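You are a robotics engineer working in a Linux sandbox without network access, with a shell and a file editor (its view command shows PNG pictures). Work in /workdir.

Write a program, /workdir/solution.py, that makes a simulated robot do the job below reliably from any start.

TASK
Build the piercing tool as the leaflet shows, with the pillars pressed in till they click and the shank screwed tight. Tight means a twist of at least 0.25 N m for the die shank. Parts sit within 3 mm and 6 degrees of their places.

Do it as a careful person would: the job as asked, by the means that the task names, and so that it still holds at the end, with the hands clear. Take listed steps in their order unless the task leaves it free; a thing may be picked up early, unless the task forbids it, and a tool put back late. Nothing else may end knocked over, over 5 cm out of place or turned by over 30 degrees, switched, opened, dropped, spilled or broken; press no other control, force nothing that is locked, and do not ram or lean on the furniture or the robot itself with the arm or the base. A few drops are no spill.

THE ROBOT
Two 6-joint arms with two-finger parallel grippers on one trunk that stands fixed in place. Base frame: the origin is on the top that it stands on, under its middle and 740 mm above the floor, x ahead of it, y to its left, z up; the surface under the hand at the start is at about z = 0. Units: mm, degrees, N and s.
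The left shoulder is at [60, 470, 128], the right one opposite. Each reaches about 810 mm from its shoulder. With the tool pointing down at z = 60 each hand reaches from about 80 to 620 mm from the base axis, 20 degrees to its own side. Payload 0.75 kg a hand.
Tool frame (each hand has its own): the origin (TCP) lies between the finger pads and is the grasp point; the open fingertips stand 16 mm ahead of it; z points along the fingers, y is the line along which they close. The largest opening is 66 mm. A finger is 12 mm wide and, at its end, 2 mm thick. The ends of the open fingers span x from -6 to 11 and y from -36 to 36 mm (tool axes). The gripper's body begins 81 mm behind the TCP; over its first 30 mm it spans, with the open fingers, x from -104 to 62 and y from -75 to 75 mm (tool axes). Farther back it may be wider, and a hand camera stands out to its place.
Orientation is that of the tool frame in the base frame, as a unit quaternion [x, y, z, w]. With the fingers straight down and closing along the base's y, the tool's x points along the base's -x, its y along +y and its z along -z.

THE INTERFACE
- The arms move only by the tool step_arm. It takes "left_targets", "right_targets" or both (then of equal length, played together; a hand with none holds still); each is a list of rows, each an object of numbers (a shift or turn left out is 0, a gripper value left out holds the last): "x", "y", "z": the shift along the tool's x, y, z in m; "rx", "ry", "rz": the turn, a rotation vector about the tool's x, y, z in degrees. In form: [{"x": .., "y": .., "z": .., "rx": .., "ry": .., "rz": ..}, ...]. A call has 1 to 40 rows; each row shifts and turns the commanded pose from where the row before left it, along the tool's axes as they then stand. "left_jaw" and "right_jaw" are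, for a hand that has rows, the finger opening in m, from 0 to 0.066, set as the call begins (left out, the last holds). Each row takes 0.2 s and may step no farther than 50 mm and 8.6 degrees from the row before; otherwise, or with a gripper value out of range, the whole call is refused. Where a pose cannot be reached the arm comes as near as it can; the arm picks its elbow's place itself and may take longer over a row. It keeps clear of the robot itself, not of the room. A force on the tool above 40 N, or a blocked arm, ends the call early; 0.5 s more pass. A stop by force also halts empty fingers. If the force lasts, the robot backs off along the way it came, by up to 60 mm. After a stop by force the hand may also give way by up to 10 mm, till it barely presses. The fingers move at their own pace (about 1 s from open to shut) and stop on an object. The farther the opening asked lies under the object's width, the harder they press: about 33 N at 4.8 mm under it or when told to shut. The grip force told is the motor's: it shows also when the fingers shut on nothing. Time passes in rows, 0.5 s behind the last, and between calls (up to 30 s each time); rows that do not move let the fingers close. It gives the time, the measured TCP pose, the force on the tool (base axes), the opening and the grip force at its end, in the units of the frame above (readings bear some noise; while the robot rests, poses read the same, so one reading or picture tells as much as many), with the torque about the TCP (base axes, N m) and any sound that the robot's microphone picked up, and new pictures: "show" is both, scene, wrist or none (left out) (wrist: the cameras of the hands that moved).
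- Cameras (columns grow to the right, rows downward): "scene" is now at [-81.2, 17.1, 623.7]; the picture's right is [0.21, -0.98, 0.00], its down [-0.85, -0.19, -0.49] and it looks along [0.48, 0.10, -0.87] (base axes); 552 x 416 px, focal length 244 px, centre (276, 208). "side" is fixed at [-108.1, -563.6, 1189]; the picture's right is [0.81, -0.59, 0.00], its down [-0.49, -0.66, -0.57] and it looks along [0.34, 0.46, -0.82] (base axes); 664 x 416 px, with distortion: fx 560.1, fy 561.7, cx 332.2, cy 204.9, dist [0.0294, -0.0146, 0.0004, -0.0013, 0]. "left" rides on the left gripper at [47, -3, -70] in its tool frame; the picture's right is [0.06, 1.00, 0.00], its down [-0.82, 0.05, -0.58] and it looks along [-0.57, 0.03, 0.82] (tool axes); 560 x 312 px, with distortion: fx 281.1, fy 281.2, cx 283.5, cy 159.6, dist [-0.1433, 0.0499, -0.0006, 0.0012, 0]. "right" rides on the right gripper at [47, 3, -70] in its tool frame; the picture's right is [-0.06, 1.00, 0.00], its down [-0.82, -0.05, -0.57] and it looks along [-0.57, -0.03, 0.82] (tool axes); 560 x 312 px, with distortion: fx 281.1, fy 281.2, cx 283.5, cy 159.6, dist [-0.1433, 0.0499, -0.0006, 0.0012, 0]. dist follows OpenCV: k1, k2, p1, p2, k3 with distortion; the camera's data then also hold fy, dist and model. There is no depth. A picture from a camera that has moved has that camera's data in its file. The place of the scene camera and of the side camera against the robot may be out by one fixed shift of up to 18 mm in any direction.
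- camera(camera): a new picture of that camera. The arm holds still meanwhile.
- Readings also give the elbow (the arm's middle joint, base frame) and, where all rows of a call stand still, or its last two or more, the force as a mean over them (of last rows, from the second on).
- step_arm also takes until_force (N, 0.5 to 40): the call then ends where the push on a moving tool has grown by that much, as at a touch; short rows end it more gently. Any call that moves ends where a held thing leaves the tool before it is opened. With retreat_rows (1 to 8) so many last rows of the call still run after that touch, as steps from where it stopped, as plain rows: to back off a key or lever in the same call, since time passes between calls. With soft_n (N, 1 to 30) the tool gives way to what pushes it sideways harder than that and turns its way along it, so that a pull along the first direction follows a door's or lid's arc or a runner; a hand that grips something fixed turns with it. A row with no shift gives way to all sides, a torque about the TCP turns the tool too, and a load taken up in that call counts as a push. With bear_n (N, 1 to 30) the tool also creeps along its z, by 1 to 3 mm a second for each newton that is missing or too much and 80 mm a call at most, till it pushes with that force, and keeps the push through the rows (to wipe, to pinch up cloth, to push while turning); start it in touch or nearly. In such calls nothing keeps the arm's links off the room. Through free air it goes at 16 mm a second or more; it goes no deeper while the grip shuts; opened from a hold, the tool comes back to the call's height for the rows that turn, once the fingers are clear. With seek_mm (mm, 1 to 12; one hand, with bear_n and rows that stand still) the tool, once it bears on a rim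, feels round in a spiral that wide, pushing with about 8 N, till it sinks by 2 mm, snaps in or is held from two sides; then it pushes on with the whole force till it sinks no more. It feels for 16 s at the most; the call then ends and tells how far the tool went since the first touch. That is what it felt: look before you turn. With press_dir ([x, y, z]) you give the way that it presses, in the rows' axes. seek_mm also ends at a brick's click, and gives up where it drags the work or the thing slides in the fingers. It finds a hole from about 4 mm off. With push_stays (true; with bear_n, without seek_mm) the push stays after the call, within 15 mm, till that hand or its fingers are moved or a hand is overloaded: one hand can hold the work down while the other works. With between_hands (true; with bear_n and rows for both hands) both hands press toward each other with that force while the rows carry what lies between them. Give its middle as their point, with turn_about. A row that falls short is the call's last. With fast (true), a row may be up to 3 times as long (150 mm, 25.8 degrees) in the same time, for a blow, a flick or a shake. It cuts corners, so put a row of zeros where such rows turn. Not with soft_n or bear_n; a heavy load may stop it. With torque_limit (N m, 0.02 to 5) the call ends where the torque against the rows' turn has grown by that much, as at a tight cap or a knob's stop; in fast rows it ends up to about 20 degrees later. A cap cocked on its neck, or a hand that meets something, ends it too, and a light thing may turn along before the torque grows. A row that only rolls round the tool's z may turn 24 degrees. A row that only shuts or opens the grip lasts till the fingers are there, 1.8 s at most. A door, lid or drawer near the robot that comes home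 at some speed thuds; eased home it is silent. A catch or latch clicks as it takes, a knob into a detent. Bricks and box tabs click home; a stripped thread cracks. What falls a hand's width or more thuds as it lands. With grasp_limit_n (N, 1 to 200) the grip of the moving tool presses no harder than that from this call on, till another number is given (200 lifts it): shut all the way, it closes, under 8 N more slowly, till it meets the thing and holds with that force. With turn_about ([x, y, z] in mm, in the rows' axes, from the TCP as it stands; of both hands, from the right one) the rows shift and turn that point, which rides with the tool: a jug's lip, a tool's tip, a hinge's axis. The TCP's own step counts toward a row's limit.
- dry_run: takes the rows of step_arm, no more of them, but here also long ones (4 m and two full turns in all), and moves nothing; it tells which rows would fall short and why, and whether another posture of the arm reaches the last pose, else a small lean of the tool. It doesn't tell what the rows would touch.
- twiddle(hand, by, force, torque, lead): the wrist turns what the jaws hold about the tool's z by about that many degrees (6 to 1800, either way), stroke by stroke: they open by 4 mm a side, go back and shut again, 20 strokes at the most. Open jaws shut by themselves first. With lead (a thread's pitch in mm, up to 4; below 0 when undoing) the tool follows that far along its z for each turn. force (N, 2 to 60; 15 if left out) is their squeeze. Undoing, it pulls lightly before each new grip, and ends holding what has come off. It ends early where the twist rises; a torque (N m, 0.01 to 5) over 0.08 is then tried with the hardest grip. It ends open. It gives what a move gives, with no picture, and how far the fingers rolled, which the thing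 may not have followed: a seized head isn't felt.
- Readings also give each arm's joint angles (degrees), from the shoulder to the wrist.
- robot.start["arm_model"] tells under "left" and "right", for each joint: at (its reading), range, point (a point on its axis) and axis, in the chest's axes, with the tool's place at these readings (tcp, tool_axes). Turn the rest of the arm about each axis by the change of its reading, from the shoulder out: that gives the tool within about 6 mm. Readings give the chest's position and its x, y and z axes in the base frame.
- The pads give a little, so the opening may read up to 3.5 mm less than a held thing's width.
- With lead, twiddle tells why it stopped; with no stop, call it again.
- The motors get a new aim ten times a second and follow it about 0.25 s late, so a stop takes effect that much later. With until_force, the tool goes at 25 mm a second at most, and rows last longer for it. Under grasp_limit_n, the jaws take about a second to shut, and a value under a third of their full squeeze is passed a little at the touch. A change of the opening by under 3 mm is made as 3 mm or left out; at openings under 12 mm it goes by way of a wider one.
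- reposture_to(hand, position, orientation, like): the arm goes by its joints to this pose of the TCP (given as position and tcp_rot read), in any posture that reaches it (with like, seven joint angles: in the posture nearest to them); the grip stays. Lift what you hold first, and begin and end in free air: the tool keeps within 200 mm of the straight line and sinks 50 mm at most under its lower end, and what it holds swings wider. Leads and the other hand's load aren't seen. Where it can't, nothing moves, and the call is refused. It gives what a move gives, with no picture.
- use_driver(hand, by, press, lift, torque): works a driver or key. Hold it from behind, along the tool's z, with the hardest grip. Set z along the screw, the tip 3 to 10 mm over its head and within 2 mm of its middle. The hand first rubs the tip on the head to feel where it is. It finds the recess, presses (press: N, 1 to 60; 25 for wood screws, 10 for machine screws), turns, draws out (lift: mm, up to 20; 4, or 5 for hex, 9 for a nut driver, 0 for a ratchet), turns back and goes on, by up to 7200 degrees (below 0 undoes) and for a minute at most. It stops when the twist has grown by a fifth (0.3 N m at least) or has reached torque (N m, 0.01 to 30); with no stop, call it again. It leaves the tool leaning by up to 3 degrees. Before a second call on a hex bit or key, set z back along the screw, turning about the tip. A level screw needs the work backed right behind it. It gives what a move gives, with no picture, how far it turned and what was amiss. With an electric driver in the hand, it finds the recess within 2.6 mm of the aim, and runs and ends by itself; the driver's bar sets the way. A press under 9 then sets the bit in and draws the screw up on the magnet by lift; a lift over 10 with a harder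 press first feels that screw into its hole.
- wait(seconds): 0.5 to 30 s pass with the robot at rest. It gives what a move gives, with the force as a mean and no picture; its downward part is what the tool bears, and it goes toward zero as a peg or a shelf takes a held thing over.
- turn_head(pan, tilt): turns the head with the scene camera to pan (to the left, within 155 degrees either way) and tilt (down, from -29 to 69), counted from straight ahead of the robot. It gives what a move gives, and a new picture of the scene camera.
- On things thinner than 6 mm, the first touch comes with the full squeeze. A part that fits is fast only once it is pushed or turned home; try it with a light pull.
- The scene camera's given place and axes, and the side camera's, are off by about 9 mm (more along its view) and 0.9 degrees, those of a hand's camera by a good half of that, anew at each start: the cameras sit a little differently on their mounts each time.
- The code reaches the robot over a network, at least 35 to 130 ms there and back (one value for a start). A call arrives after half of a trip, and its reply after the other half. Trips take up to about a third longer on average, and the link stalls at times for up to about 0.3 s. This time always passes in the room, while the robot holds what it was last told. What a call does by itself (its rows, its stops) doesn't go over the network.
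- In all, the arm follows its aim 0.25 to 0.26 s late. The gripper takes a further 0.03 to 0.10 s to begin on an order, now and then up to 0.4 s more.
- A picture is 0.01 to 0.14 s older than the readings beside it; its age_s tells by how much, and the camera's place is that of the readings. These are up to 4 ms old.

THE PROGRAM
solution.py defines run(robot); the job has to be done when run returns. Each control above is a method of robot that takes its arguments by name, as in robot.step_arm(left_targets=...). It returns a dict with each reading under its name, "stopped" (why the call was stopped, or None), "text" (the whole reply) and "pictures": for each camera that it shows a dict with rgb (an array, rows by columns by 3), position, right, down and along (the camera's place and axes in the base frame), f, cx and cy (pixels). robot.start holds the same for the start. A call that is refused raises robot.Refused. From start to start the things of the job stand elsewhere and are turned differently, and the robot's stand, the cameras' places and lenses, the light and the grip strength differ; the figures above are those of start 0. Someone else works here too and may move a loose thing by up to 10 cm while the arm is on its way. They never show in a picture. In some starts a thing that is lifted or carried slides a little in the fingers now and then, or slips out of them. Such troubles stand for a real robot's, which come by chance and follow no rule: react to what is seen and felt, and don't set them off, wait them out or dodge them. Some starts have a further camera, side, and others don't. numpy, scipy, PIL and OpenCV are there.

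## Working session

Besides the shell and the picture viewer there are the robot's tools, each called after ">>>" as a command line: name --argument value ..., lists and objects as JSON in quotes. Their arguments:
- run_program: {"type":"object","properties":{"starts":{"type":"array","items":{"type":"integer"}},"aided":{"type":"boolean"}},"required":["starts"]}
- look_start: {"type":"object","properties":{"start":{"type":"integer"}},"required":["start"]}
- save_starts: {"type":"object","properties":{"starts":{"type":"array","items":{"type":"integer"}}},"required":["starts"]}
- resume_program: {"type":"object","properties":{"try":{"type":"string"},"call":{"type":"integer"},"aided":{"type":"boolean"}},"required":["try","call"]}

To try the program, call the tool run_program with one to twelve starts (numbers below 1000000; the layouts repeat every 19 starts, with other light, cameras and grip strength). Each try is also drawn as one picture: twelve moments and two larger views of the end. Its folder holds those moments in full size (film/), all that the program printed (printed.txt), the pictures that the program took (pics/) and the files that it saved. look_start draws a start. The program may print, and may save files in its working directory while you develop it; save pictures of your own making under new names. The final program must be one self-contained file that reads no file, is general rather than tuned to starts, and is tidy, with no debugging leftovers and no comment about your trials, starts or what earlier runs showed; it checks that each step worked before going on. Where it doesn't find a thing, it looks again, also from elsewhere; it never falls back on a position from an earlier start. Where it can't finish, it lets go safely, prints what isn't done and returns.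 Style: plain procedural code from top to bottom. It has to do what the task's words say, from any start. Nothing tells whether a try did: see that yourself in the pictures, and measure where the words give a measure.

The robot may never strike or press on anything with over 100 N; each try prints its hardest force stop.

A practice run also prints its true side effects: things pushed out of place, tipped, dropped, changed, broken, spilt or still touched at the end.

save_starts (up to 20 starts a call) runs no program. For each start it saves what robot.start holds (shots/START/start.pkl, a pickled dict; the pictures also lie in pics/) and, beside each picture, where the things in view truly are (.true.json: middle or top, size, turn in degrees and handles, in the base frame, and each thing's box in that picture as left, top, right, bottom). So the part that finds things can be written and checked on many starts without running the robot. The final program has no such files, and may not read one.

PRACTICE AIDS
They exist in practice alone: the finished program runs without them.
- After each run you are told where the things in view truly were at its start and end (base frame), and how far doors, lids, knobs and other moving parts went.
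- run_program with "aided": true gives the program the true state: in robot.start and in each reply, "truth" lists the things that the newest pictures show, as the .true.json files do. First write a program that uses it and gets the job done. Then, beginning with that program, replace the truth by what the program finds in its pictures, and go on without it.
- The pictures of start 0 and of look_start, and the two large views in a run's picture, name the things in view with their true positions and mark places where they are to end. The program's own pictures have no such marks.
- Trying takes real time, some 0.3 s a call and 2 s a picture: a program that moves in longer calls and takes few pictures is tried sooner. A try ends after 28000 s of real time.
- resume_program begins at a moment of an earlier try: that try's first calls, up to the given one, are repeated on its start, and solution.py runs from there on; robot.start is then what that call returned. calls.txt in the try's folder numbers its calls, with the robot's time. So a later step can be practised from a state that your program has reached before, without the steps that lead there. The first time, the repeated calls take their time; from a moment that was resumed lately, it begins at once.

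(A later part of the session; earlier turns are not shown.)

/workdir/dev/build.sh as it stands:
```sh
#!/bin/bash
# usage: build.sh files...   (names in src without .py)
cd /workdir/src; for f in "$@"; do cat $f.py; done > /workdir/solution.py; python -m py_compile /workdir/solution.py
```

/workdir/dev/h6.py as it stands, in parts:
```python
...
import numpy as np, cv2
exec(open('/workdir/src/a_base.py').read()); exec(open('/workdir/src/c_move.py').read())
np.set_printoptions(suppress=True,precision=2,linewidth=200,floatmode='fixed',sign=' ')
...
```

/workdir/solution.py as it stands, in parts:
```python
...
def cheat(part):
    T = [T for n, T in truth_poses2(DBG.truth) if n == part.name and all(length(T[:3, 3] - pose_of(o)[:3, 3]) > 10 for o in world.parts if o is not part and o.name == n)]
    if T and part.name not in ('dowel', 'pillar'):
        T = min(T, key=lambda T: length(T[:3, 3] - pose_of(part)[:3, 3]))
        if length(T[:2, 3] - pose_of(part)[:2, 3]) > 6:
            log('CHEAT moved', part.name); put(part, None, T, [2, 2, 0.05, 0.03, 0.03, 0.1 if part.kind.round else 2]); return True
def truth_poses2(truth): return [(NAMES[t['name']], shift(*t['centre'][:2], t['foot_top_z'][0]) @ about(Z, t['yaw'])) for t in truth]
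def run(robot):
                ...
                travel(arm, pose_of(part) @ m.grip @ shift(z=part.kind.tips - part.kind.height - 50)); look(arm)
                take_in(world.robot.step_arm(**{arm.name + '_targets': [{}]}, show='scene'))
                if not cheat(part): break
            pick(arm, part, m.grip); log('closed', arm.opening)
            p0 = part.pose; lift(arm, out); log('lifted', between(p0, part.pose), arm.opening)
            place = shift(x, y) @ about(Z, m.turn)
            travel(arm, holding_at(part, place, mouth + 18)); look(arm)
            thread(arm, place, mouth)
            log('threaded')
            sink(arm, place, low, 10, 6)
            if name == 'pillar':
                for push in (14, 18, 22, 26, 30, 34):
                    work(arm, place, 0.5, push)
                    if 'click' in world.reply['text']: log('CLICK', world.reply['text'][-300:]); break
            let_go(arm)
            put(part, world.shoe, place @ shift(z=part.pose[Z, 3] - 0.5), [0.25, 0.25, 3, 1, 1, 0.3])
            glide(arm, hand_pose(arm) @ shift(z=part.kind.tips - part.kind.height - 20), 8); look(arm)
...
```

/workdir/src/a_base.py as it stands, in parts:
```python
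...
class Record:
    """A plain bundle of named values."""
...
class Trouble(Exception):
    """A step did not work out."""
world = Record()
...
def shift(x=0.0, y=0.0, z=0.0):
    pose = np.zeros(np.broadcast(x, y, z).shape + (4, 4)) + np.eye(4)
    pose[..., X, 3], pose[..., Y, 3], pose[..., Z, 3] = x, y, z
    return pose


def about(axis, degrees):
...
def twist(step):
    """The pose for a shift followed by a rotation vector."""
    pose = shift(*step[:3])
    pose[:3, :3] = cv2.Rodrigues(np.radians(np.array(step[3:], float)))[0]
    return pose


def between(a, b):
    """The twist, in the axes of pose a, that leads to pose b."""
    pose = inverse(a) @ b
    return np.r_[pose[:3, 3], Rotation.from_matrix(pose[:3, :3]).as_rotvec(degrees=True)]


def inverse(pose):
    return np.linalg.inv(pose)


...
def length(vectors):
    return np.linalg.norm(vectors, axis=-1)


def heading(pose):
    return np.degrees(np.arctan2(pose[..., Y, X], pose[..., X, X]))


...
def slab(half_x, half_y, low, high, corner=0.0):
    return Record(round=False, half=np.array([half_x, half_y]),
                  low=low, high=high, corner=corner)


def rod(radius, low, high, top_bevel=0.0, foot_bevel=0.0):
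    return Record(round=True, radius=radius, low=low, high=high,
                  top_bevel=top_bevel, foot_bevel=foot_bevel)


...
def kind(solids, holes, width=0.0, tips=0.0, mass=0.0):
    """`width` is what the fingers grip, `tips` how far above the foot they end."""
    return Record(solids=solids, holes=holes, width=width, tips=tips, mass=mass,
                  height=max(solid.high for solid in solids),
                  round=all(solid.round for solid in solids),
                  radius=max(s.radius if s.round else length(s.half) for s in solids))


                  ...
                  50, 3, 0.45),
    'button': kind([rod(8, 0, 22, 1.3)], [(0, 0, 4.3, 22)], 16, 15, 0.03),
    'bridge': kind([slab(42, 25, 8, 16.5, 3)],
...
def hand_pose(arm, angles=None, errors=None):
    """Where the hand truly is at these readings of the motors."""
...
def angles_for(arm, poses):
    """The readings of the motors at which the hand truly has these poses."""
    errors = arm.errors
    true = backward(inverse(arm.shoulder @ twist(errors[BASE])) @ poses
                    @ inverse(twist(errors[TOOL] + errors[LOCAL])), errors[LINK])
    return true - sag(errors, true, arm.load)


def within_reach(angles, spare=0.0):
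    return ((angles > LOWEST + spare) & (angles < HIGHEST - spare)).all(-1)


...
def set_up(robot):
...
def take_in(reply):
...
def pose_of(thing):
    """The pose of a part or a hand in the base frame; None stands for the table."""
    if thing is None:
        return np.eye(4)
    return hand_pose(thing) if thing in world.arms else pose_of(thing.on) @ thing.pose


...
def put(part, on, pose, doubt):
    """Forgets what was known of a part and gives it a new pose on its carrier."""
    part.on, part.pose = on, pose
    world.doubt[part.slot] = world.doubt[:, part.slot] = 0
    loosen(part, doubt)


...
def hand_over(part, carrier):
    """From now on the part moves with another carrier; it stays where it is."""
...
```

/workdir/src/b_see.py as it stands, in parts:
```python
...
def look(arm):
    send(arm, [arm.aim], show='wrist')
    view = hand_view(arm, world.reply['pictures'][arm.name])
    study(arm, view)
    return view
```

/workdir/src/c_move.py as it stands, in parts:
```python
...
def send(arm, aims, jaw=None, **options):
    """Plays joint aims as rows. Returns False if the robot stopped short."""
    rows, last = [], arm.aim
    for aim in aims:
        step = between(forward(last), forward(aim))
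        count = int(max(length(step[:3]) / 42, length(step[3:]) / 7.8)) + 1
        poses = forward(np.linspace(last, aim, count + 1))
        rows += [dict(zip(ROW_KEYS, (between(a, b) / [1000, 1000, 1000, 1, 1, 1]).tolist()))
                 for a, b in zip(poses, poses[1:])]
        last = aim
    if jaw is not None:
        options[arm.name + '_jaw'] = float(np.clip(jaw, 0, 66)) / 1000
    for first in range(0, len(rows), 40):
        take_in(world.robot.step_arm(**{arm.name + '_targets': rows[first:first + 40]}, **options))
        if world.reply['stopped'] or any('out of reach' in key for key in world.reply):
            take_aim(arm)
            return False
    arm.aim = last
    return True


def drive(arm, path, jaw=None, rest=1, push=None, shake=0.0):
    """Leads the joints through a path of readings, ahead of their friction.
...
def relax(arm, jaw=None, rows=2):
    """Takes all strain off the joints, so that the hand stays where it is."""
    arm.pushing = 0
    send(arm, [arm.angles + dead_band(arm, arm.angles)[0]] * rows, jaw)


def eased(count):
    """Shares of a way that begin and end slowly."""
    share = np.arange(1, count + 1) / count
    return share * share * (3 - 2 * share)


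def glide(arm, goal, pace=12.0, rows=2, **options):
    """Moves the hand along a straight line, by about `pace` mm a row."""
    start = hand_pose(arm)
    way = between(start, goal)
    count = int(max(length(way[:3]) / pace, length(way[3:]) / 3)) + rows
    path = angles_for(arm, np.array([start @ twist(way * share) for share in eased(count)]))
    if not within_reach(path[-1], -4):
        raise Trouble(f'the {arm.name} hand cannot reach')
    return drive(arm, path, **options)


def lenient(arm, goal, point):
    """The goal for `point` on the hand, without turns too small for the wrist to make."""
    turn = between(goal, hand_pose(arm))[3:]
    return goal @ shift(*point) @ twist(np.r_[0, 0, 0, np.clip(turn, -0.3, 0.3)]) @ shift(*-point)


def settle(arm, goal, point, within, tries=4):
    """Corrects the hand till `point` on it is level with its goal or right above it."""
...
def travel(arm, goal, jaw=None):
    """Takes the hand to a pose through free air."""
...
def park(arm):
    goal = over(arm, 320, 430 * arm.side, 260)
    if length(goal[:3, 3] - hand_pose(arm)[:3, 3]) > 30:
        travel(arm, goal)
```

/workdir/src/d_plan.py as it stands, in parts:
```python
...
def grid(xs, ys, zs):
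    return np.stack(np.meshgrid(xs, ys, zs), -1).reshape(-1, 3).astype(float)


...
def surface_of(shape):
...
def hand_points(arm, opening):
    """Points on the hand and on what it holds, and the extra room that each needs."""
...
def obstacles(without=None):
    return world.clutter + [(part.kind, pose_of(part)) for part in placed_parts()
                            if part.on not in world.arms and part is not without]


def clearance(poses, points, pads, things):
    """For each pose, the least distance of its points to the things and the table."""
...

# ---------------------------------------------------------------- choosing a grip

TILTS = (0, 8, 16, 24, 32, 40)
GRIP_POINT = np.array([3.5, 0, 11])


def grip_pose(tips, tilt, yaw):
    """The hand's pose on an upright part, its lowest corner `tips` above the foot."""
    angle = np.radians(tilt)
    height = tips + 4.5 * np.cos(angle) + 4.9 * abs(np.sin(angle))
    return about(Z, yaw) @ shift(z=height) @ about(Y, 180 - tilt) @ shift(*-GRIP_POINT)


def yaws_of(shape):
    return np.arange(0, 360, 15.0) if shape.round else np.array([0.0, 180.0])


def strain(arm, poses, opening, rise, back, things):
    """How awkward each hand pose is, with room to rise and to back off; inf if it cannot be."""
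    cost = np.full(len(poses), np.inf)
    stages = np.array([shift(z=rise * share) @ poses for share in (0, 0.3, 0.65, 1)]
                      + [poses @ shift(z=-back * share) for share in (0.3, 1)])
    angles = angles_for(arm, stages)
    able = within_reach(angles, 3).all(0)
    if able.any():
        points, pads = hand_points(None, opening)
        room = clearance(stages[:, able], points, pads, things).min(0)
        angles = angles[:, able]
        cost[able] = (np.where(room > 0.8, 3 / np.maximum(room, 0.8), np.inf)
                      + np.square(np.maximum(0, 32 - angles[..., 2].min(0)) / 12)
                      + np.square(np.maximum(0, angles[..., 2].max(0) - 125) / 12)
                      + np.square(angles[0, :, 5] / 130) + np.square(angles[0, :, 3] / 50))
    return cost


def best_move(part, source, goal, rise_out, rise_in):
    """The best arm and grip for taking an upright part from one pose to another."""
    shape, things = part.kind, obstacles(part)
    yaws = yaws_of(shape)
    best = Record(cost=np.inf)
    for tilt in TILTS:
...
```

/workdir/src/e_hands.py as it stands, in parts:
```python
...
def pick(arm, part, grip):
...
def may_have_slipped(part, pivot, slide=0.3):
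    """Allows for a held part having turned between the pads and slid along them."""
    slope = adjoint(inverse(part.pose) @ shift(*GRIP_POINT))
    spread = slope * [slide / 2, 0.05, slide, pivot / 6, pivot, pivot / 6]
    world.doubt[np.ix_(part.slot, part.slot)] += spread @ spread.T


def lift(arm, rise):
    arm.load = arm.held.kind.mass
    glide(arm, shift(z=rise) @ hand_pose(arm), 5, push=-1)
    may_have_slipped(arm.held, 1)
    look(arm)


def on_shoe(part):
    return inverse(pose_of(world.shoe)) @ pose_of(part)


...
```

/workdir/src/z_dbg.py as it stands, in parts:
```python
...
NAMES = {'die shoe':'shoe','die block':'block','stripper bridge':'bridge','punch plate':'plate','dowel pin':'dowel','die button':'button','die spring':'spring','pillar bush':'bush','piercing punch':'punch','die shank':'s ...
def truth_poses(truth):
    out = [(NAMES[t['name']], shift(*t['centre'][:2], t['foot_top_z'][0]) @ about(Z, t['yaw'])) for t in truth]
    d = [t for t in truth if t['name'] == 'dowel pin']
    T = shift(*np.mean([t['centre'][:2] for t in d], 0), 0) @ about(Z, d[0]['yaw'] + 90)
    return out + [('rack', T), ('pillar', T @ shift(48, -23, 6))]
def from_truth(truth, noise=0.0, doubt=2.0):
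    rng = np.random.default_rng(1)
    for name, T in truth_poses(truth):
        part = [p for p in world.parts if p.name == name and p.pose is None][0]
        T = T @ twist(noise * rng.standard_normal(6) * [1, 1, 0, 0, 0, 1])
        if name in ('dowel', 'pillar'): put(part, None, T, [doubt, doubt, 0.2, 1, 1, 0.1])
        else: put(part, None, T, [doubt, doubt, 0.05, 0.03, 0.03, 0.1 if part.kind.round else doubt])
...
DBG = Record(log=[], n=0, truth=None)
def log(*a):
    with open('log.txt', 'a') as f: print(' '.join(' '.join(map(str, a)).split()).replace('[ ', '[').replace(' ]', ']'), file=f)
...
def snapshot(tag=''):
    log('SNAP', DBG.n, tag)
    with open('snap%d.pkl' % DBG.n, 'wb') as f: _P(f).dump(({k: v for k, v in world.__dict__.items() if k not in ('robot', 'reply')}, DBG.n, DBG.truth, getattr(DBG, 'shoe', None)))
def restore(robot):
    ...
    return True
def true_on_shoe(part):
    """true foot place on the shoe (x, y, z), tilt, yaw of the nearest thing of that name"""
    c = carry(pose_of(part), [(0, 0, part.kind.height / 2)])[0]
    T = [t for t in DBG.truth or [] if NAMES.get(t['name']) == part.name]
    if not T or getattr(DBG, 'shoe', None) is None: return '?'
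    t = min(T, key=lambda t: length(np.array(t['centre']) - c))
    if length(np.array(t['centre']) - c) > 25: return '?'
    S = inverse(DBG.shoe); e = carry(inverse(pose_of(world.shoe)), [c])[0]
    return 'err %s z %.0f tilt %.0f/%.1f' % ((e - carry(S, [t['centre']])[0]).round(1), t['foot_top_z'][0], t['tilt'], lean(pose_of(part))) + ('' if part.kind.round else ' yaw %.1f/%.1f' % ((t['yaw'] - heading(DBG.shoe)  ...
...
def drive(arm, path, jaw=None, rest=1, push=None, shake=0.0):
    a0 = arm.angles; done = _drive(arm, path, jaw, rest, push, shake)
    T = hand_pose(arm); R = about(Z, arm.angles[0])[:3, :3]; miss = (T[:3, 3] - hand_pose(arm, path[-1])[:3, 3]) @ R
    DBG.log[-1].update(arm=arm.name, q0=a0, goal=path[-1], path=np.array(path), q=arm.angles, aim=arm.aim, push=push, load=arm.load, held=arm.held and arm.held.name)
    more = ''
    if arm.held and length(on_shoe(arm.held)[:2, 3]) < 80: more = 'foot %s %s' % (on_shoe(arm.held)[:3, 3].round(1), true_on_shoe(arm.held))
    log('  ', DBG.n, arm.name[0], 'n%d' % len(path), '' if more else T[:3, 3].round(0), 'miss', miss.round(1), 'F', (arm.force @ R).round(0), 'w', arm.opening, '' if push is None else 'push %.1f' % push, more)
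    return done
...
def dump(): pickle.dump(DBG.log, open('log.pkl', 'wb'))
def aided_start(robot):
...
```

View /workdir/start0/pics/000_scene.png

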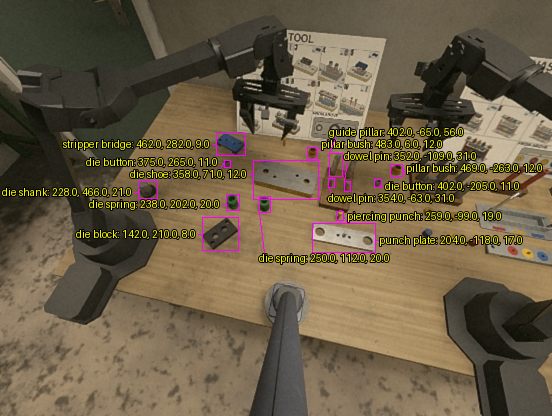

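View /workdir/start0/pics/000_side.png

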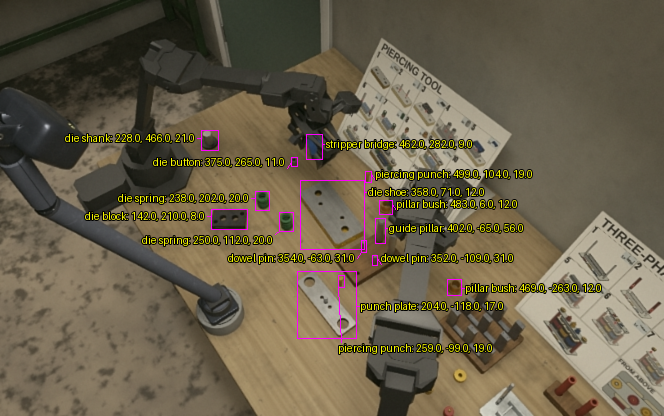

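```bash
cd /workdir; for s in 4 7 5; do echo "--- $s"; grep -E "====|push|placed" runs/018_start$s/log.txt | grep -v "push -1.0" | sed -E 's/ w [0-9.]+//; s/err \[[^]]*\] //' | cut -c1-130 | head -48; done
```

```text
--- 4
==== dowel 8 1.1805476173155123
37 r n4 miss [0.8 0.2 2.9] F [6. 1. 0.] push 0.0 foot [31. 12.3 25.4] z 25 tilt 1/0.2
38 r n2 miss [-0.6 0.1 -4.2] F [8. 1. 0.] push 1.0 foot [32. 11.6 19.2] z 18 tilt 1/0.1
39 r n2 miss [-0.2 0.2 -5.3] F [3. 0. 0.] push 1.0 foot [32.1 11.6 12.7] z 12 tilt 1/0.1
40 r n2 miss [-0.2 0.2 0.7] F [0. -0. 6.] push 1.0 foot [32.1 11.7 10.7] z 10 tilt 1/0.1
placed [31.99 11.94 9.7] z 10 tilt 0/0.5
==== dowel 24 2.708155173491376
62 l n4 miss [0.2 0.1 0.2] F [-1. -0. 3.] push 0.0 foot [-32. -11.8 22.7] z 22 tilt 1/0.2
63 l n2 miss [0.2 0.3 1.6] F [-0. -1. 5.] push 1.0 foot [-31.9 -11.6 22.4] z 22 tilt 1/0.1
64 l n10 miss [-0.5 -0.2 0.7] F [-1. 1. 10.] push 4.0 foot [-32.3 -12.7 21.5] z 21 tilt 0/0.3
65 l n10 miss [-1.4 -0.3 0.8] F [-1. 1. 9.] push 4.0 foot [-33.1 -13.5 20.8] z 20 tilt 2/0.6
66 l n2 miss [-0.3 -0.1 2.] F [-1. 1. 7.] push 1.0 foot [-33. -13.5 20.8] z 20 tilt 2/0.6
67 l n10 miss [-0. 0.2 1.] F [0. 2. 6.] push 4.0 foot [-32.8 -13.1 20.3] z 20 tilt 2/0.4
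68 l n10 miss [-2.5 -0.2 -0.8] F [-1. 1. 12.] push 7.0 foot [-34.4 -15.1 18.] z 18 tilt 5/1.1
69 l n4 miss [1.6 0.4 5.8] F [-4. 0. 10.] push 1.0 foot [-32.9 -13.2 17.9] z 18 tilt 2/0.2
70 l n10 miss [-0.9 -0. 1.2] F [-2. 1. 9.] push 4.0 foot [-33.3 -13.6 17.5] z 18 tilt 2/0.4
71 l n10 miss [-1.4 0.1 1.] F [-2. 0. 12.] push 7.0 foot [-34.1 -14.3 17.] z 17 tilt 4/0.8
72 l n10 miss [-1.4 0.1 0.8] F [-0. 0. 15.] push 10.0 foot [-35.1 -15. 16.3] z 17 tilt 6/0.9
placed [-31.98 -12.06 13.88] z 17 tilt 6/0.6
==== block 0 2.261399575915326
94 l n5 miss [0.7 -0.1 3.2] F [1. -0. 2.] push 0.0 foot [0.7 0.4 61.6] z 56 tilt 9/0.8 yaw 1.0/0.2
95 l n2 miss [0. -0.2 1.4] F [-2. -1. 1.] push 1.0 foot [0.5 -0.1 61.] z 55 tilt 9/0.5 yaw 1.0/0.2
96 l n10 miss [-0.1 -1.7 -0.5] F [-1. -1. 5.] push 4.0 foot [1.1 -1.4 59.] z 52 tilt 11/0.5 yaw 1.0/0.1
97 l n2 miss [0.5 -0.4 1.8] F [2. -0. 6.] push 1.0 foot [1.5 -0.9 58.8] z 52 tilt 11/0.6 yaw 0.0/0.1
98 l n10 miss [0.1 -0.4 1.6] F [-0. -1. 5.] push 4.0 foot [1.5 -0.8 58.9] z 52 tilt 11/0.8 yaw 1.0/0.3
99 l n2 miss [0.1 -0.6 1.9] F [-3. 0. -1.] push 1.0 foot [1.7 -0.7 58.8] z 52 tilt 11/0.7 yaw 1.0/0.1
100 l n10 miss [0.3 -1.6 1.] F [1. -1. 3.] push 4.0 foot [2.7 -1.3 58.3] z 51 tilt 12/0.8 yaw 1.0/0.4
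101 l n10 miss [0.2 -1. 1.3] F [-1. 0. 7.] push 7.0 foot [3.2 -1.5 58.1] z 50 tilt 12/1.0 yaw 1.0/0.1
102 l n10 miss [0.6 -1.2 0.8] F [-1. -1. 10.] push 10.0 foot [4.2 -1.6 57.4] z 50 tilt 12/1.1 yaw 1.0/0.3
103 l n10 miss [0.9 -0.3 1.9] F [-1. 0. -4.] push -3.0 foot [4.8 -0.8 62.4] z 54 tilt 13/0.9 yaw 1.0/0.4
110 l n4 miss [0.9 -0.3 0.4] F [-0. -0. -3.] push 0.0 foot [0.9 0.4 58.9] z 59 tilt 0/0.5 yaw 0.0/0.4
111 l n2 miss [-0.3 0.2 -2.7] F [0. 1. -3.] push 1.0 foot [0.1 -0.1 54.2] z 54 tilt 1/0.3 yaw 0.0/0.2
112 l n4 miss [-0.1 -0. -1.] F [0. -0. -3.] push 1.0 foot [-0. -0. 47.2] z 47 tilt 1/0.1 yaw 0.0/0.0
113 l n4 miss [0.1 -0.1 -1.3] F [-0. -0. -3.] push 1.0 foot [0.1 -0. 39.8] z 40 tilt 1/0.2 yaw 0.0/-0.0
114 l n4 miss [-0.3 -0.3 -2.1] F [1. -2. -3.] push 1.0 foot [0. -0.5 31.7] z 32 tilt 1/0.2 yaw 0.0/-0.1
115 l n4 miss [0.3 -0.2 -0.6] F [0. -1. -3.] push 1.0 foot [0.2 -0. 25.1] z 24 tilt 1/0.6 yaw -1.0/-0.2
116 l n2 miss [0.1 -0. 0.8] F [2. -0. -4.] push 1.0 foot [0. -0. 24.8] z 24 tilt 1/0.6 yaw -1.0/-0.2
117 l n10 miss [0.1 -0.1 -0.4] F [-0. -1. 6.] push 4.0 foot [0.1 0. 23.6] z 24 tilt 0/0.5 yaw -1.0/-0.4
placed [0.03 0. 24.09] z 24 tilt 0/0.4 yaw -1.0/-0.2
==== button None inf
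--- 7
==== dowel 16 1.4412268581361503
36 r n4 miss [-0.2 -0.4 0.2] F [-1. 0. 4.] push 0.0 foot [32.4 12. 22.7] z 22 tilt 1/0.1
37 r n2 miss [-0.3 -0.3 2.] F [-3. -1. 6.] push 1.0 foot [32.4 12. 22.7] z 22 tilt 1/0.1
38 r n10 miss [-0.6 0.2 -2.1] F [2. -0. 8.] push 4.0 foot [32.7 11.7 19.2] z 18 tilt 1/0.6
39 r n2 miss [-0.5 -0. 1.2] F [-4. 0. 2.] push 1.0 foot [32.7 11.7 19.2] z 18 tilt 1/0.5
40 r n10 miss [-0.4 -0.1 0.6] F [-1. 0. 8.] push 4.0 foot [32.9 11.9 18.6] z 18 tilt 1/0.7
41 r n4 miss [0.6 -0. 5.5] F [-0. 1. 8.] push 1.0 foot [32.1 12.6 18.1] z 18 tilt 1/0.5
42 r n10 miss [-0.2 -0.2 0.9] F [-1. 1. 10.] push 4.0 foot [32.7 12.3 17.5] z 18 tilt 0/0.8
43 r n10 miss [-1.1 -0.3 0.2] F [-0. 1. 10.] push 7.0 foot [33.4 11.5 16.2] z 17 tilt 1/0.7
44 r n10 miss [-0.9 0.2 0.1] F [2. 1. 12.] push 7.0 foot [33.8 11.2 14.8] z 16 tilt 2/0.9
45 r n10 miss [-0.3 0.4 0.8] F [-0. 0. 12.] push 7.0 foot [33.7 11.3 14.1] z 16 tilt 2/1.0
46 r n10 miss [-1.3 0.3 -1.5] F [1. 0. 11.] push 10.0 foot [34.4 10.4 11.1] z 14 tilt 4/0.9
47 r n10 miss [-1. 0.5 0.1] F [1. 0. 14.] push 10.0 foot [34.6 9.8 10.1] z 14 tilt 5/1.0
placed [32.02 12. 11.31] z 14 tilt 5/0.4
==== dowel 16 2.2827425204469436
69 r n5 miss [1.7 0.1 3.5] F [-3. 0. 2.] push 0.0 foot [-33.9 -10.4 26.] z 18 tilt 4/1.2
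70 r n2 miss [-0.1 0. 2.] F [-5. -0. 2.] push 1.0 foot [-33.8 -10.5 26.] z 18 tilt 4/1.1
71 r n10 miss [1. -0.2 0.4] F [-3. 1. 6.] push 4.0 foot [-34.2 -9.9 24.9] z 17 tilt 5/0.6
72 r n10 miss [0.5 -0.3 1.] F [-2. 0. 8.] push 4.0 foot [-34.2 -9.8 24.4] z 17 tilt 6/0.6
73 r n11 miss [0.7 0.1 -2.] F [-2. -1. -6.] push -3.0 foot [-34.5 -9.7 25.4] z 17 tilt 6/0.6
74 r n11 miss [1. -0.1 0.7] F [1. -1. -8.] push -6.0 foot [-35.3 -9.1 29.1] z 21 tilt 7/1.0
--- 5
==== dowel 0 0.6179663273604232
37 r n4 miss [-0.3 -0.1 -0.7] F [6. -0. -1.] push 0.0 foot [32.5 12. 21.8] z 21 tilt 0/0.3
38 r n2 miss [-0.6 0. -0.2] F [0. -2. 0.] push 1.0 foot [32.6 11.6 19.6] z 18 tilt 0/0.3
39 r n2 miss [-0.3 -0. -0.4] F [-4. -0. -0.] push 1.0 foot [32.7 11.7 17.6] z 16 tilt 0/0.5
40 r n4 miss [-0.2 0.1 1.] F [-0. 0. 1.] push 1.0 foot [32.5 11.8 12.6] z 11 tilt 0/0.5
41 r n2 miss [-0.5 -0.1 1.3] F [2. -0. 8.] push 1.0 foot [32.8 11.8 11.3] z 10 tilt 0/0.6
42 r n10 miss [-0.2 -0.1 1.1] F [1. -0. 10.] push 4.0 foot [32.6 12. 11.1] z 10 tilt 0/0.5
43 r n10 miss [-0.6 -0.1 0.8] F [1. -0. 12.] push 7.0 foot [32.9 11.9 10.8] z 10 tilt 0/0.6
44 r n10 miss [-0.4 -0.3 0.7] F [1. 0. 15.] push 10.0 foot [33.1 12.1 10.7] z 10 tilt 0/0.6
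placed [32.05 12.01 10.44] z 10 tilt 0/0.4
==== dowel 8 0.7591421553942332
68 r n4 miss [0.2 -0.8 1.4] F [5. -0. -0.] push 0.0 foot [-31.8 -11.2 23.9] z 23 tilt 0/0.4
69 r n2 miss [-0.5 0.6 -1.3] F [2. -1. 2.] push 1.0 foot [-31.8 -12.3 20.6] z 20 tilt 0/0.3
70 r n2 miss [-0.7 0.5 -2.3] F [0. -0. 2.] push 1.0 foot [-31.7 -12.6 16.3] z 16 tilt 0/0.4
71 r n4 miss [-0.5 0.1 0.3] F [-1. -0. 7.] push 1.0 foot [-31.7 -12.6 10.6] z 10 tilt 0/0.4
placed [-32.01 -12.04 9.91] z 10 tilt 0/0.4
==== block 0 2.6088818894978507
94 l n4 miss [1.6 -0.1 3.4] F [6. -1. -4.] push 0.0 foot [1.5 0.8 61.9] z 62 tilt 0/0.2 yaw 0.0/-0.1
95 l n2 miss [1.2 0.2 2.1] F [4. -1. -3.] push 1.0 foot [2. 1.3 62.] z 62 tilt 1/0.4 yaw 0.0/-0.1
96 l n10 miss [-0.3 -0.6 -4.] F [3. -1. -4.] push 4.0 foot [1.6 0.1 56.4] z 56 tilt 0/0.3 yaw 0.0/0.1
97 l n2 miss [0.6 0.2 1.9] F [3. -1. -4.] push 1.0 foot [1.6 0.6 56.3] z 56 tilt 0/0.2 yaw 0.0/0.1
98 l n10 miss [0.6 0.5 -1.5] F [1. 0. -3.] push 4.0 foot [1.5 0.8 53.3] z 53 tilt 1/0.5 yaw 0.0/0.3
99 l n4 miss [-1.7 0.1 -3.6] F [-4. 1. -5.] push 1.0 foot [-0.6 -0.6 43.7] z 44 tilt 0/0.7 yaw 0.0/0.4
100 l n4 miss [0.9 -0.3 -0.1] F [0. 0. -4.] push 1.0 foot [0.9 -0. 37.6] z 38 tilt 0/0.3 yaw 0.0/0.4
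101 l n4 miss [0.9 -0.1 0.3] F [-0. -0. -3.] push 1.0 foot [1.2 0.4 31.9] z 32 tilt 0/0.3 yaw 0.0/0.3
102 l n4 miss [0.2 0.3 -0.4] F [-1. 1. -3.] push 1.0 foot [0.7 0.3 25.5] z 26 tilt 0/0.5 yaw 0.0/0.3
103 l n2 miss [0.5 -0. 1.1] F [1. 1. -5.] push 1.0 foot [0.6 0.3 25.1] z 25 tilt 0/0.5 yaw 0.0/0.2
104 l n10 miss [0.8 0.5 0.5] F [0. -1. -1.] push 4.0 foot [0.7 0.7 24.4] z 24 tilt 1/0.6 yaw 0.0/0.3
placed [0.21 0.11 24.32] z 24 tilt 0/0.8 yaw 0.0/0.1
==== button None inf
```

```bash
cd /workdir; ls shots | tr '\n' ' '; ls shots/0 shots/0/pics; cat > dev/p1.py <<'EOF'
import sys, json, glob, pickle, time
exec(''.join(open('/workdir/src/%s.py' % f).read() for f in 'a_base b_see c_move d_plan e_hands z_dbg'.split()))
def load(s):
    st = pickle.load(open('/workdir/shots/%d/start.pkl' % s, 'rb'))
    T = {}
    for f in sorted(glob.glob('/workdir/shots/%d/pics/*.true.json' % s)):
        j = json.load(open(f)); j = j if isinstance(j, list) else j['things']
        for t in j: T[(t['name'], tuple(t['centre']))] = t
    return st, list(T.values())
if __name__ == '__main__':
  for s in range(19):
    st, T = load(s)
    sh = [t for t in T if t['name'] == 'die shoe'][0]
    out = []
    for t in T:
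        if t['name'] in ('die shoe', 'die block', 'stripper bridge', 'punch plate', 'die shank'):
            c = np.array(t['centre'][:2]); o = []
            for y in (470, -470):
                v = c - [60, y]; o.append('%d/%d' % (length(v), abs((np.degrees(np.arctan2(v[1], v[0])) - t['yaw'] + 90) % 180 - 90)))
            out.append(NAMES[t['name']][:5] + ' ' + ' '.join(o))
    print(s, len(T), ' | '.join(sorted(out, key=lambda a: a[:4] != 'shoe')))
EOF
python dev/p1.py
```

```text
0 1 10 11 12 13 14 15 16 17 18 2 3 4 5 6 7 8 9 shots/0:
pics
start.pkl

shots/0/pics:
000_left.json
000_left.png
000_left.true.json
000_right.json
000_right.png
000_right.true.json
000_scene.json
000_scene.png
000_scene.true.json
000_side.json
000_side.png
000_side.true.json
0 16 shoe 498/40 617/24 | block 272/36 684/60 | bridg 443/85 852/7 | plate 605/12 380/23 | shank 168/19 950/79
1 16 shoe 549/29 551/33 | block 361/89 601/64 | bridg 265/66 750/62 | plate 602/89 362/62 | shank 210/86 906/0
2 16 shoe 533/31 573/32 | block 433/26 985/81 | bridg 491/36 748/59 | plate 329/43 732/16 | shank 384/34 760/40
3 16 shoe 376/53 728/13 | block 445/74 1086/46 | bridg 180/30 854/82 | plate 312/43 629/51 | shank 384/81 932/19
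4 16 shoe 496/39 620/26 | block 237/15 775/67 | bridg 357/24 891/69 | plate 455/59 502/81 | shank 313/13 971/88
5 16 shoe 554/34 556/30 | block 363/89 684/34 | bridg 497/74 783/13 | plate 557/77 412/48 | shank 391/78 838/8
6 16 shoe 297/36 689/75 | block 379/66 980/6 | bridg 374/60 788/17 | plate 575/14 372/29 | shank 515/1 597/66
7 16 shoe 523/25 616/43 | block 296/78 906/14 | bridg 345/81 618/54 | plate 459/71 498/49 | shank 181/78 821/48
8 16 shoe 463/31 645/33 | block 291/17 856/80 | bridg 192/73 781/35 | plate 554/82 451/55 | shank 425/65 846/25
9 16 shoe 594/58 570/48 | block 158/66 872/43 | bridg 430/62 700/47 | plate 355/59 622/25 | shank 217/22 763/17
10 16 shoe 522/64 624/5 | block 466/1 481/16 | bridg 349/59 730/56 | plate 439/27 586/20 | shank 336/53 634/22
11 16 shoe 441/31 655/31 | block 270/26 1023/89 | bridg 334/6 903/79 | plate 363/61 590/81 | shank 361/66 813/32
12 16 shoe 532/80 577/35 | block 242/35 839/37 | bridg 413/49 809/44 | plate 515/8 444/14 | shank 357/55 703/66
13 16 shoe 553/55 618/18 | block 276/20 718/63 | bridg 370/87 751/16 | plate 390/89 565/69 | shank 435/34 806/59
14 16 shoe 652/11 299/31 | block 272/23 717/18 | bridg 385/81 778/4 | plate 405/62 610/71 | shank 569/61 651/17
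15 16 shoe 535/30 558/31 | block 310/61 727/6 | bridg 382/44 744/26 | plate 494/44 459/24 | shank 342/19 615/42
16 16 shoe 485/38 593/20 | block 320/38 677/3 | bridg 255/75 850/27 | plate 479/29 481/4 | shank 362/72 759/35
17 16 shoe 477/57 618/4 | block 308/44 954/57 | bridg 356/23 777/50 | plate 339/81 610/64 | shank 238/26 702/20
18 16 shoe 514/11 603/54 | block 370/68 573/79 | bridg 163/47 834/6 | plate 657/6 353/38 | shank 506/73 469/74
```

```bash
cd /workdir; python - <<'EOF'
import re
p='src/c_move.py'; s=open(p).read()
old=s[s.index("def glide("):s.index("def lenient(")]
new='''def glide(arm, goal, pace=12.0, rows=2, swing=0.0, **options):
    """Moves the hand along a straight line, by about `pace` mm a row.

    On the way, `swing` turns the held part to and fro about its axis by so many degrees.
    """
    start = hand_pose(arm)
    way = between(start, goal)
    count = int(max(length(way[:3]) / pace, length(way[3:]) / 3)) + rows
    poses = np.array([start @ twist(way * share) for share in eased(count)])
    if swing:
        turns = about(Z, swing * np.sin(2 * np.pi * np.arange(1, count + 1) / count))
        poses = poses @ arm.held.pose @ turns @ inverse(arm.held.pose)
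    path = angles_for(arm, poses)
    if not within_reach(path[-1], -4):
        raise Trouble(f'the {arm.name} hand cannot reach')
    return drive(arm, path, **options)


'''
s=s.replace(old,new); open(p,'w').write(s)

p='src/d_plan.py'; s=open(p).read()
old=s[s.index("# ---------------------------------------------------------------- choosing a grip"):]
new='''# ---------------------------------------------------------------- choosing a grip

TILTS = (0, 8, 16, 24, 32)
GRIP_POINT = np.array([3.5, 0, 11])
DETOUR = 3.0


def grip_pose(tips, tilt, yaw):
    """The hand's pose on an upright part, its lowest corner `tips` above the foot."""
    angle = np.radians(tilt)
    height = tips + 4.5 * np.cos(angle) + 4.9 * abs(np.sin(angle))
    return about(Z, yaw) @ shift(z=height) @ about(Y, 180 - tilt) @ shift(*-GRIP_POINT)


def yaws_of(shape):
    return np.arange(0, 360, 15.0) if shape.round else np.array([0.0, 180.0])


def strain(arm, poses, opening, rise, back, things):
    """How awkward each hand pose is, with room to rise and to back off; inf if it cannot be."""
    cost = np.full(len(poses), np.inf)
    stages = np.array([shift(z=rise * share) @ poses for share in (0, 0.3, 0.65, 1)]
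                      + [poses @ shift(z=-back * share) for share in (0.3, 1)])
    angles = angles_for(arm, stages)
    able = within_reach(angles, 3).all(0)
    if able.any():
        points, pads = hand_points(None, opening)
        room = clearance(stages[:, able], points, pads, things).min(0)
        angles = angles[:, able]
        cost[able] = (np.where(room > 0.8, 3 / np.maximum(room, 0.8), np.inf)
                      + np.square(np.maximum(0, 32 - angles[..., 2].min(0)) / 12)
                      + np.square(np.maximum(0, angles[..., 2].max(0) - 125) / 12)
                      + np.square(angles[0, :, 5] / 130) + np.square(angles[0, :, 3] / 50))
    return cost


def ways_at(part, pose, rise, taking):
    """For each arm and tilt, the least strain of a grip on the part at a pose, and its yaw."""
    shape, things = part.kind, obstacles(part)
    yaws = yaws_of(shape)
    ways = {}
    for tilt in TILTS:
        if shape.tips * np.sin(np.radians(tilt)) < 23:
            for arm in world.arms:
                costs = strain(arm, pose @ grip_pose(shape.tips, tilt, yaws), shape.width + (14 if taking else 6),
                               rise, shape.height - shape.tips + 12 if taking else 25, things)
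                ways[arm, tilt] = costs.min(), yaws[costs.argmin()]
    return ways


def best_move(part, taking, giving, toll):
    """The best way to take a part and put it elsewhere; `toll` weighs the hand's tilt."""
    arm, tilt = min(taking, key=lambda way: taking[way][0] + giving[way][0] + toll * (way[1] / 16) ** 2)
    (cost, yaw), (more, new_yaw) = taking[arm, tilt], giving[arm, tilt]
    return Record(part=part, arm=arm, grip=grip_pose(part.kind.tips, tilt, yaw), turn=new_yaw - yaw,
                  cost=cost + more + toll * (tilt / 16) ** 2, tilt=tilt)


def free_places(part):
    """Places on the table with room for a part, those that both arms reach best first."""
    places = shift(*grid(np.arange(70, 430, 20), np.arange(-240, 241, 20), [0]).T)
    if not part.kind.round:
        places = np.vstack([places @ about(Z, yaw) for yaw in (0, 45, 90, 135)])
    points = surface_of(part.kind)
    room = clearance(shift(z=30) @ places, points, 0, [(shape, shift(z=30) @ pose) for shape, pose in obstacles(part)])
    far = np.max([length(places[:, :2, 3] - arm.shoulder[:2, 3]) for arm in world.arms], 0)
    order = np.argsort(far - 3 * room)
    chosen = []
    for place in places[order][room[order] > 14]:
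        if len(chosen) < 8 and all(length(place[:2, 3] - other[:2, 3]) > 35 for other in chosen):
            chosen.append(place)
    return chosen


def plan_move(part, spot, rise):
    """The move that takes a part to its spot, or first to where the other hand gets it better."""
    taking = ways_at(part, pose_of(part), rise_of(part), True)
    giving = ways_at(part, pose_of(spot), rise, False)
    best = best_move(part, taking, giving, 1)
    best.spot, best.total = spot, best.cost
    ideal = min(cost + (tilt / 16) ** 2 for (_, tilt), (cost, _) in giving.items())
    if best.cost > ideal + DETOUR + 1:
        for place in free_places(part):
            there = ways_at(part, place, 15, True)
            move = best_move(part, taking, there, 0.3)
            move.spot = Record(on=None, pose=place)
            move.total = DETOUR + 0.3 * move.cost + best_move(part, there, giving, 1).cost
            if move.total < best.total:
                best = move
    return best


def rise_of(part):
    """How far a part has to be lifted to be free."""
    return 26 if part.name in ('dowel', 'pillar') else 15
'''
s=s.replace(old,new); open(p,'w').write(s)
p='src/a_base.py'; s=open(p).read()
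s=s.replace("[(0, 0, 4.3, 22)], 16, 15, 0.03)","[(0, 0, 4.3, 22)], 16, 15.5, 0.03)")
open(p,'w').write(s)
EOF
cat > src/f_job.py <<'EOF'


# ---------------------------------------------------------------- the job

def step(name, places, seat, mouth, drop=0.0):
    """Heights are those of the part's foot: `mouth` where it meets its guide, `seat` at home.

    Where the fingers cannot follow all the way, they let go `drop` above the seat.
    """
    return Record(name=name, places=places, seat=seat, mouth=mouth, drop=drop)


def twins(x, y):
    return [(x, y), (-x, -y)]


STEPS = [step('dowel', twins(32, 12), 10, 24),
         step('block', [(0, 0)], 24, 60),
         step('button', twins(15, 0), 24, 40, 2),
         step('bridge', [(0, 0)], 40, 52),
         step('pillar', twins(64, 0), 6, 24),
         step('spring', twins(64, 0), 24, 106),
         step('bush', twins(64, 0), 64, 106),
         step('plate', [(0, 0)], 68.3, 106),
         step('punch', twins(15, 0), 50.3, 80.3, 1),
         step('shank', [(0, 0)], 88.3, 102.3)]


def next_move(task, places):
    """The first move of the best way to share the loose parts out among the open places."""
    parts = [part for part in world.parts if part.name == task.name and not part.built]
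    low = task.seat + task.drop
    moves = [[plan_move(part, Record(on=world.shoe, pose=shift(x, y, low), place=(x, y)), task.mouth + 12 - low)
              for part in parts] for x, y in places]
    shares = [[row[(first + number) % len(parts)] for number, row in enumerate(moves)]
              for first in range(len(parts))]
    share = min(shares, key=lambda share: sum(min(move.total, 100) for move in share))
    move = min(share, key=lambda move: move.total)
    if move.total == np.inf:
        raise Trouble(f'no hand can take the {task.name} to its place')
    return move
EOF
cat > dev/p2.py <<'EOF'
exec(open('/workdir/dev/p1.py').read().split("if __name__")[0]); exec(open('/workdir/src/f_job.py').read())
for s in map(int, sys.argv[1:]):
    st, T = load(s); t0 = time.time()
    set_up(Record(start=st)); from_truth(T)
    R = world.rack.pose
    world.clutter = [(kind([rod(45, 0, 60), rod(28, 60, 300)], []), shift(-5, 0)),
                     (kind([slab(50, 900, 0, 400)], []), shift(R[X, 3] + 235, 0) @ about(Y, 15) @ shift(z=-20)),
                     (kind([slab(70, 250, 0, 100)], []), R @ shift(30, -420))]
    out = []
    for task in STEPS:
        places = list(task.places)
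        for k in range(6):
            if not places: break
            try: m = next_move(task, places)
            except Trouble: out.append('**' + task.name); m = None; p = [p for p in world.parts if p.name == task.name and not p.built][0]; put(p, world.shoe, shift(*places.pop(), task.seat), np.ones(6)); p.built = True; continue
            out.append('%s%s%d%s' % (task.name[:3], m.arm.name[0].upper(), m.tilt, '' if m.cost < 4 else '(%.0f)' % m.cost) + ('>' if m.spot.on is None else ''))
            if m.spot.on is None: put(m.part, None, m.spot.pose, np.ones(6))
            else: put(m.part, world.shoe, shift(*m.spot.place, task.seat), np.ones(6)); m.part.built = True; places.remove(m.spot.place)
    print(s, ' '.join(out), '%.0fs' % (time.time() - t0), flush=True)
EOF
(python dev/p2.py 0 1 2 3 4 5 6 7 8 9 > /tmp/a.txt 2>&1 &) ; python dev/p2.py 10 11 12 13 14 15 16 17 18 > /tmp/b.txt 2>&1; sleep 15; cat /tmp/a.txt /tmp/b.txt
```

```text
0 dowR8 dowL16 bloL0 butL0 butR16(4) briL0 pilR0 pilL24 sprL0 sprL8 busL16 busR8 plaR24(5) punL8 punL24(4) shaL0 24s
1 dowR0 dowR8 bloL0 butL0 butL0 briL0 pilR0 pilR16 sprL0 sprL16 busR0 busR16 plaR0 punR0 punR8 shaL0 16s
2 dowR0 dowR8 bloL0 butL8 butR16 briL0 pilR8 pilR16 sprL0 sprR0 busL0 busR0 plaL0 punR8 punR16 shaL0 17s
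3 dowL0 dowL0 bloL0 butL0 butL8 briL0 pilL8 pilL8 sprL0 sprL0 busL0 busL0 plaL0 punL0 punL0 shaL0 15s
4 dowR8 dowL24 bloL0 butL0 butL0 briL0 pilR8 pilR0> pilL0 sprL0 sprL8 busR8 busL16 plaL0 punL0 punL0 shaL0 19s
5 dowR0 dowR8 bloL0 butL0 butR8 briL0 pilR0 pilR16 sprL0 sprL0> sprR0 busR0 busR16 plaR8 punL0 punR0 shaL8 20s
6 dowR8> dowL0 dowR8> dowL0 bloL0 butL0 butL0 briL0 pilR0> pilL0 pilR0> pilL0 sprL0 sprL0 busL8 busR0> busL0 plaL8 punL0 punL16 shaL0 65s
7 dowR16 dowR16 bloL0 butR16(5) butR24(6) briL0 pilR8 pilR0> pilL0 sprL0 sprL16 busR8 busL16 plaL0 punL16 punR24> punL0 shaL0 25s
10 dowR8 dowR24 bloL0 butL0 butL0 briL0 pilR0 pilR0> pilL0 sprL0 sprL8 busL8 busR24 plaL0 punL8 punR16 shaL0 28s
11 dowL8 dowL16 bloL0 butL0 butL24(5) briL0 pilR16 pilL16 sprL0 sprL0 busR16 busR16> busL0 plaL0 punL0 punL0 shaL0 27s
12 dowR0 dowR16 bloL0 butL0 butL8 briL0 pilR0 pilR24 sprL0 sprL0 busL8 busR8 plaL0 punR8 punR16 shaL0 12s
13 dowR8 dowR24 bloL0 butL8 butR16 briL0 pilR0 pilR0> pilL0 sprL0 sprL16 busL0 busR8 plaL0 punR16 punR24(4) shaL8 25s
14 dowR0 dowR0 bloL0> bloR0 butR0 butR8 briL24(5) pilR0 pilR0 sprR8 sprL16 busR0 busR0 plaL0> plaR0 punR0 punR0 shaR24 18s
15 dowR0 dowR8 bloL0 butL0 butR8 briL0 pilR0 pilR16 sprL0 sprL16 busR0 busL8 plaL0 punR8 punR0 shaL0 18s
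16 dowR8 dowR16 bloL0 butL0 butR8 briL0 pilR0 pilR24 sprL0 sprL0 busR8 busL16 plaL0 punR8 punR16 shaL0 19s
17 dowR8 dowR24 bloL0 butL0 butL0 briL0 pilR0 pilR0> pilL0 sprL0 sprL0 busR8 busR8> busL0 plaL0 punL0 punR16 shaL0 40s
18 dowR8 dowR16 bloL0 butR16(4) butR24> butL0 briL0(4) pilR8 pilR24 sprL0 sprL8 busL0 busL8 plaL24(4) punL16 punR16 shaL0 19s
```

```bash
cd /workdir; tail -2 /tmp/a.txt; python - <<'EOF'
p='src/e_hands.py'; s=open(p).read()
old=s[s.index("def on_shoe(part):"):]
new='''def foot_of(part, spot):
    return (inverse(pose_of(spot)) @ pose_of(part))[:3, 3]


def holding_at(part, spot, x=0.0, y=0.0, z=0.0):
    """The hand's pose with the held part upright and its foot at this point from the spot."""
    return pose_of(spot) @ shift(x, y, z) @ inverse(part.pose)


def hover(arm, spot, height, within, tries):
    part = arm.held
    glide(arm, lenient(arm, holding_at(part, spot, z=height), part.pose[:3, 3]), 2)
    settle(arm, holding_at(part, spot, z=height), part.pose[:3, 3], within, tries)


def work(arm, spot, way, push):
    """Moves the held part along its guide, twisting or rocking it. Returns how far it went down."""
    part = arm.held
    foot = foot_of(part, spot)
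    aside = foot[:2] - np.clip(foot[:2], -1.2, 1.2)
    goal = lenient(arm, holding_at(part, spot, *aside, foot[Z] - way), part.pose[:3, 3])
    if part.kind.round:
        glide(arm, goal, 50, rows=10, push=push, swing=9)
    elif abs(push) > 1:
        glide(arm, goal, 3, rows=10, push=push, shake=0.8)
    else:
        glide(arm, goal, 3, push=push)
    return foot[Z] - foot_of(part, spot)[Z]


def sink(arm, spot, depth, most, stride):
    """Works the held part down to a height with at most that force. Returns the height reached."""
    push = 1
    while True:
        left = foot_of(arm.held, spot)[Z] - depth
        if left < 0.7 or push > most:
            return left + depth
        way = min(stride if push == 1 else 1.5, left)
        gained = work(arm, spot, way, push)
        if gained > 0.6 * way + push / 3 - 0.4:
            push = 1
        elif gained < 0.8 or push == 1:
            push += 2


HOPS = [(0, 0), (0, 0)] + [(1.2 * np.cos(angle), 1.2 * np.sin(angle)) for angle in np.arange(5) * 4 * np.pi / 5]


def thread(arm, spot, mouth):
    """Sets the held part into its guide; where it lands on the rim, it hops and tries again."""
    part = arm.held
    for hop in HOPS:
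        target = Record(on=spot, pose=shift(*hop))
        glide(arm, holding_at(part, target, z=mouth + 9), 4)
        look(arm)
        hover(arm, target, mouth + 4, 0.8, 2)
        glide(arm, lenient(arm, holding_at(part, target, z=mouth - 1), part.pose[:3, 3]), 2, push=0)
        height = sink(arm, target, mouth - 6, 3, 2.5)
        if height < mouth - 0.8:
            height = sink(arm, spot, mouth - 6, 7, 2.5)
        if height < mouth - 4:
            return
        for pull in (2, 5, 8):
            if foot_of(part, spot)[Z] < mouth + 2:
                work(arm, spot, -3, -pull)
        may_have_slipped(part, 3)
        look(arm)
    raise Trouble(f'the {part.name} does not go on')


def let_go(arm, carrier):
    part = arm.held
    hand_over(part, carrier)
    arm.held, arm.load = None, 0.0
    relax(arm, min(66, part.kind.width + 9), 4)


def back_off(arm, part):
    glide(arm, hand_pose(arm) @ shift(z=min(-25, part.kind.tips - part.kind.height - 14)), 8)
    look(arm)


def set_down(arm, spot):
    """Stands the held part on the table."""
    part = arm.held
    travel(arm, holding_at(part, spot, z=14))
    look(arm)
    hover(arm, spot, 4, 3, 1)
    for push in (0, 0.5, 1, 1.5, 2):
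        foot = foot_of(part, spot)
        if foot[Z] > 0.5:
            goal = holding_at(part, spot, *foot[:2], -0.5)
            glide(arm, lenient(arm, goal, part.pose[:3, 3]), 2, push=push)
    let_go(arm, None)
    pose = pose_of(part)
    put(part, None, shift(*pose[:2, 3]) @ about(Z, heading(pose)), lying_doubt(part, 1.5))
    back_off(arm, part)


def lying_doubt(part, doubt):
    return [doubt, doubt, 0.05, 0.03, 0.03, 0.1 if part.kind.round else doubt]
'''
s=s.replace(old,new); open(p,'w').write(s)
p='src/z_dbg.py'; s=open(p).read()
s=s.replace("def true_on_shoe(part):","def on_shoe(part): return inverse(pose_of(world.shoe)) @ pose_of(part)\ndef true_on_shoe(part):")
s=s.replace("arm.opening, '' if push","arm.opening, '' if push")
s=s.replace("length(on_shoe(arm.held)[:2, 3]) < 80","length(on_shoe(arm.held)[:2, 3]) < 72")
open(p,'w').write(s)
EOF
cat > src/t1.py <<'EOF'
def cheat(part):
    T = [T for n, T in truth_poses2(DBG.truth) if n == part.name and all(length(T[:3, 3] - pose_of(o)[:3, 3]) > 10 for o in world.parts if o is not part and o.name == n)]
    if T and part.name not in ('dowel', 'pillar'):
        T = min(T, key=lambda T: length(T[:3, 3] - pose_of(part)[:3, 3]))
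        if length(T[:2, 3] - pose_of(part)[:2, 3]) > 6:
            log('CHEAT moved', part.name); put(part, None, T, lying_doubt(part, 2)); return True
def truth_poses2(truth): return [(NAMES[t['name']], shift(*t['centre'][:2], t['foot_top_z'][0]) @ about(Z, t['yaw'])) for t in truth]
def run(robot):
    try:
        if not restore(robot): aided_start(robot); world.step = 0; world.places = list(STEPS[0].places)
        while world.step < LAST:
            task = STEPS[world.step]
            snapshot(task.name); DBG.tag = task.name
            while True:
                m = next_move(task, world.places); part, arm = m.part, m.arm
                log('====', task.name, arm.name, m.tilt, '%.1f' % m.cost, 'relay' if m.spot.on is None else '', 't', world.reply['time'])
                for other in world.arms:
                    if other is not arm: park(other)
                travel(arm, pose_of(part) @ m.grip @ shift(z=part.kind.tips - part.kind.height - 50)); look(arm)
                take_in(world.robot.step_arm(**{arm.name + '_targets': [{}]}, show='scene'))
                if not cheat(part): break
            pick(arm, part, m.grip); log('closed', arm.opening)
            p0 = part.pose; lift(arm, rise_of(part)); log('lifted', between(p0, part.pose), arm.opening)
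            spot = Record(on=m.spot.on, pose=m.spot.pose @ about(Z, m.turn))
            if spot.on is None:
                set_down(arm, spot); log('set down', true_on_shoe(part)); continue
            spot.pose[Z, 3] = 0
            travel(arm, holding_at(part, spot, z=task.mouth + 18)); look(arm)
            thread(arm, spot, task.mouth)
            log('threaded')
            h = sink(arm, spot, task.seat + task.drop - 3 * (task.name == 'pillar'), 7, 4 if task.mouth - task.seat < 25 else 10)
            if task.name == 'pillar':
                for push in (10, 14, 18, 22, 26, 30, 34):
                    work(arm, spot, 0.5, push)
                    if 'click' in world.reply['text']: log('CLICK', world.reply['text'][-300:]); break
                h = foot_of(part, spot)[Z]
            let_go(arm, world.shoe)
            put(part, world.shoe, spot.pose @ shift(z=task.seat), [0.25, 0.25, 3, 2.5, 2.5, 0.3])
            back_off(arm, part)
            log('placed', part.name, 'tilt', m.tilt, 'h %.1f' % h, on_shoe(part)[:3, 3], true_on_shoe(part)); part.built = True
            world.places.remove(m.spot.place)
            if not world.places: world.step += 1; world.places = list(STEPS[world.step].places)
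        snapshot('end')
    finally:
        dump()
LAST = 5
EOF
dev/build.sh a_base b_see c_move d_plan e_hands f_job z_dbg t1
```

```text
8 dowR16 dowL24 bloL0 butL0 butL0 briL0 pilR8 pilR8> pilL0 sprL0 sprL0 busL0 busR16 plaL0 punL8 punR24(4) shaL0 22s
9 dowR0 dowR8 bloL16(6) butR0 butR8 briL16 pilR8 pilR16 sprL8 sprL0> sprR24 busL8 busR16 plaR16 punR16 punL16 shaL16 18s
```

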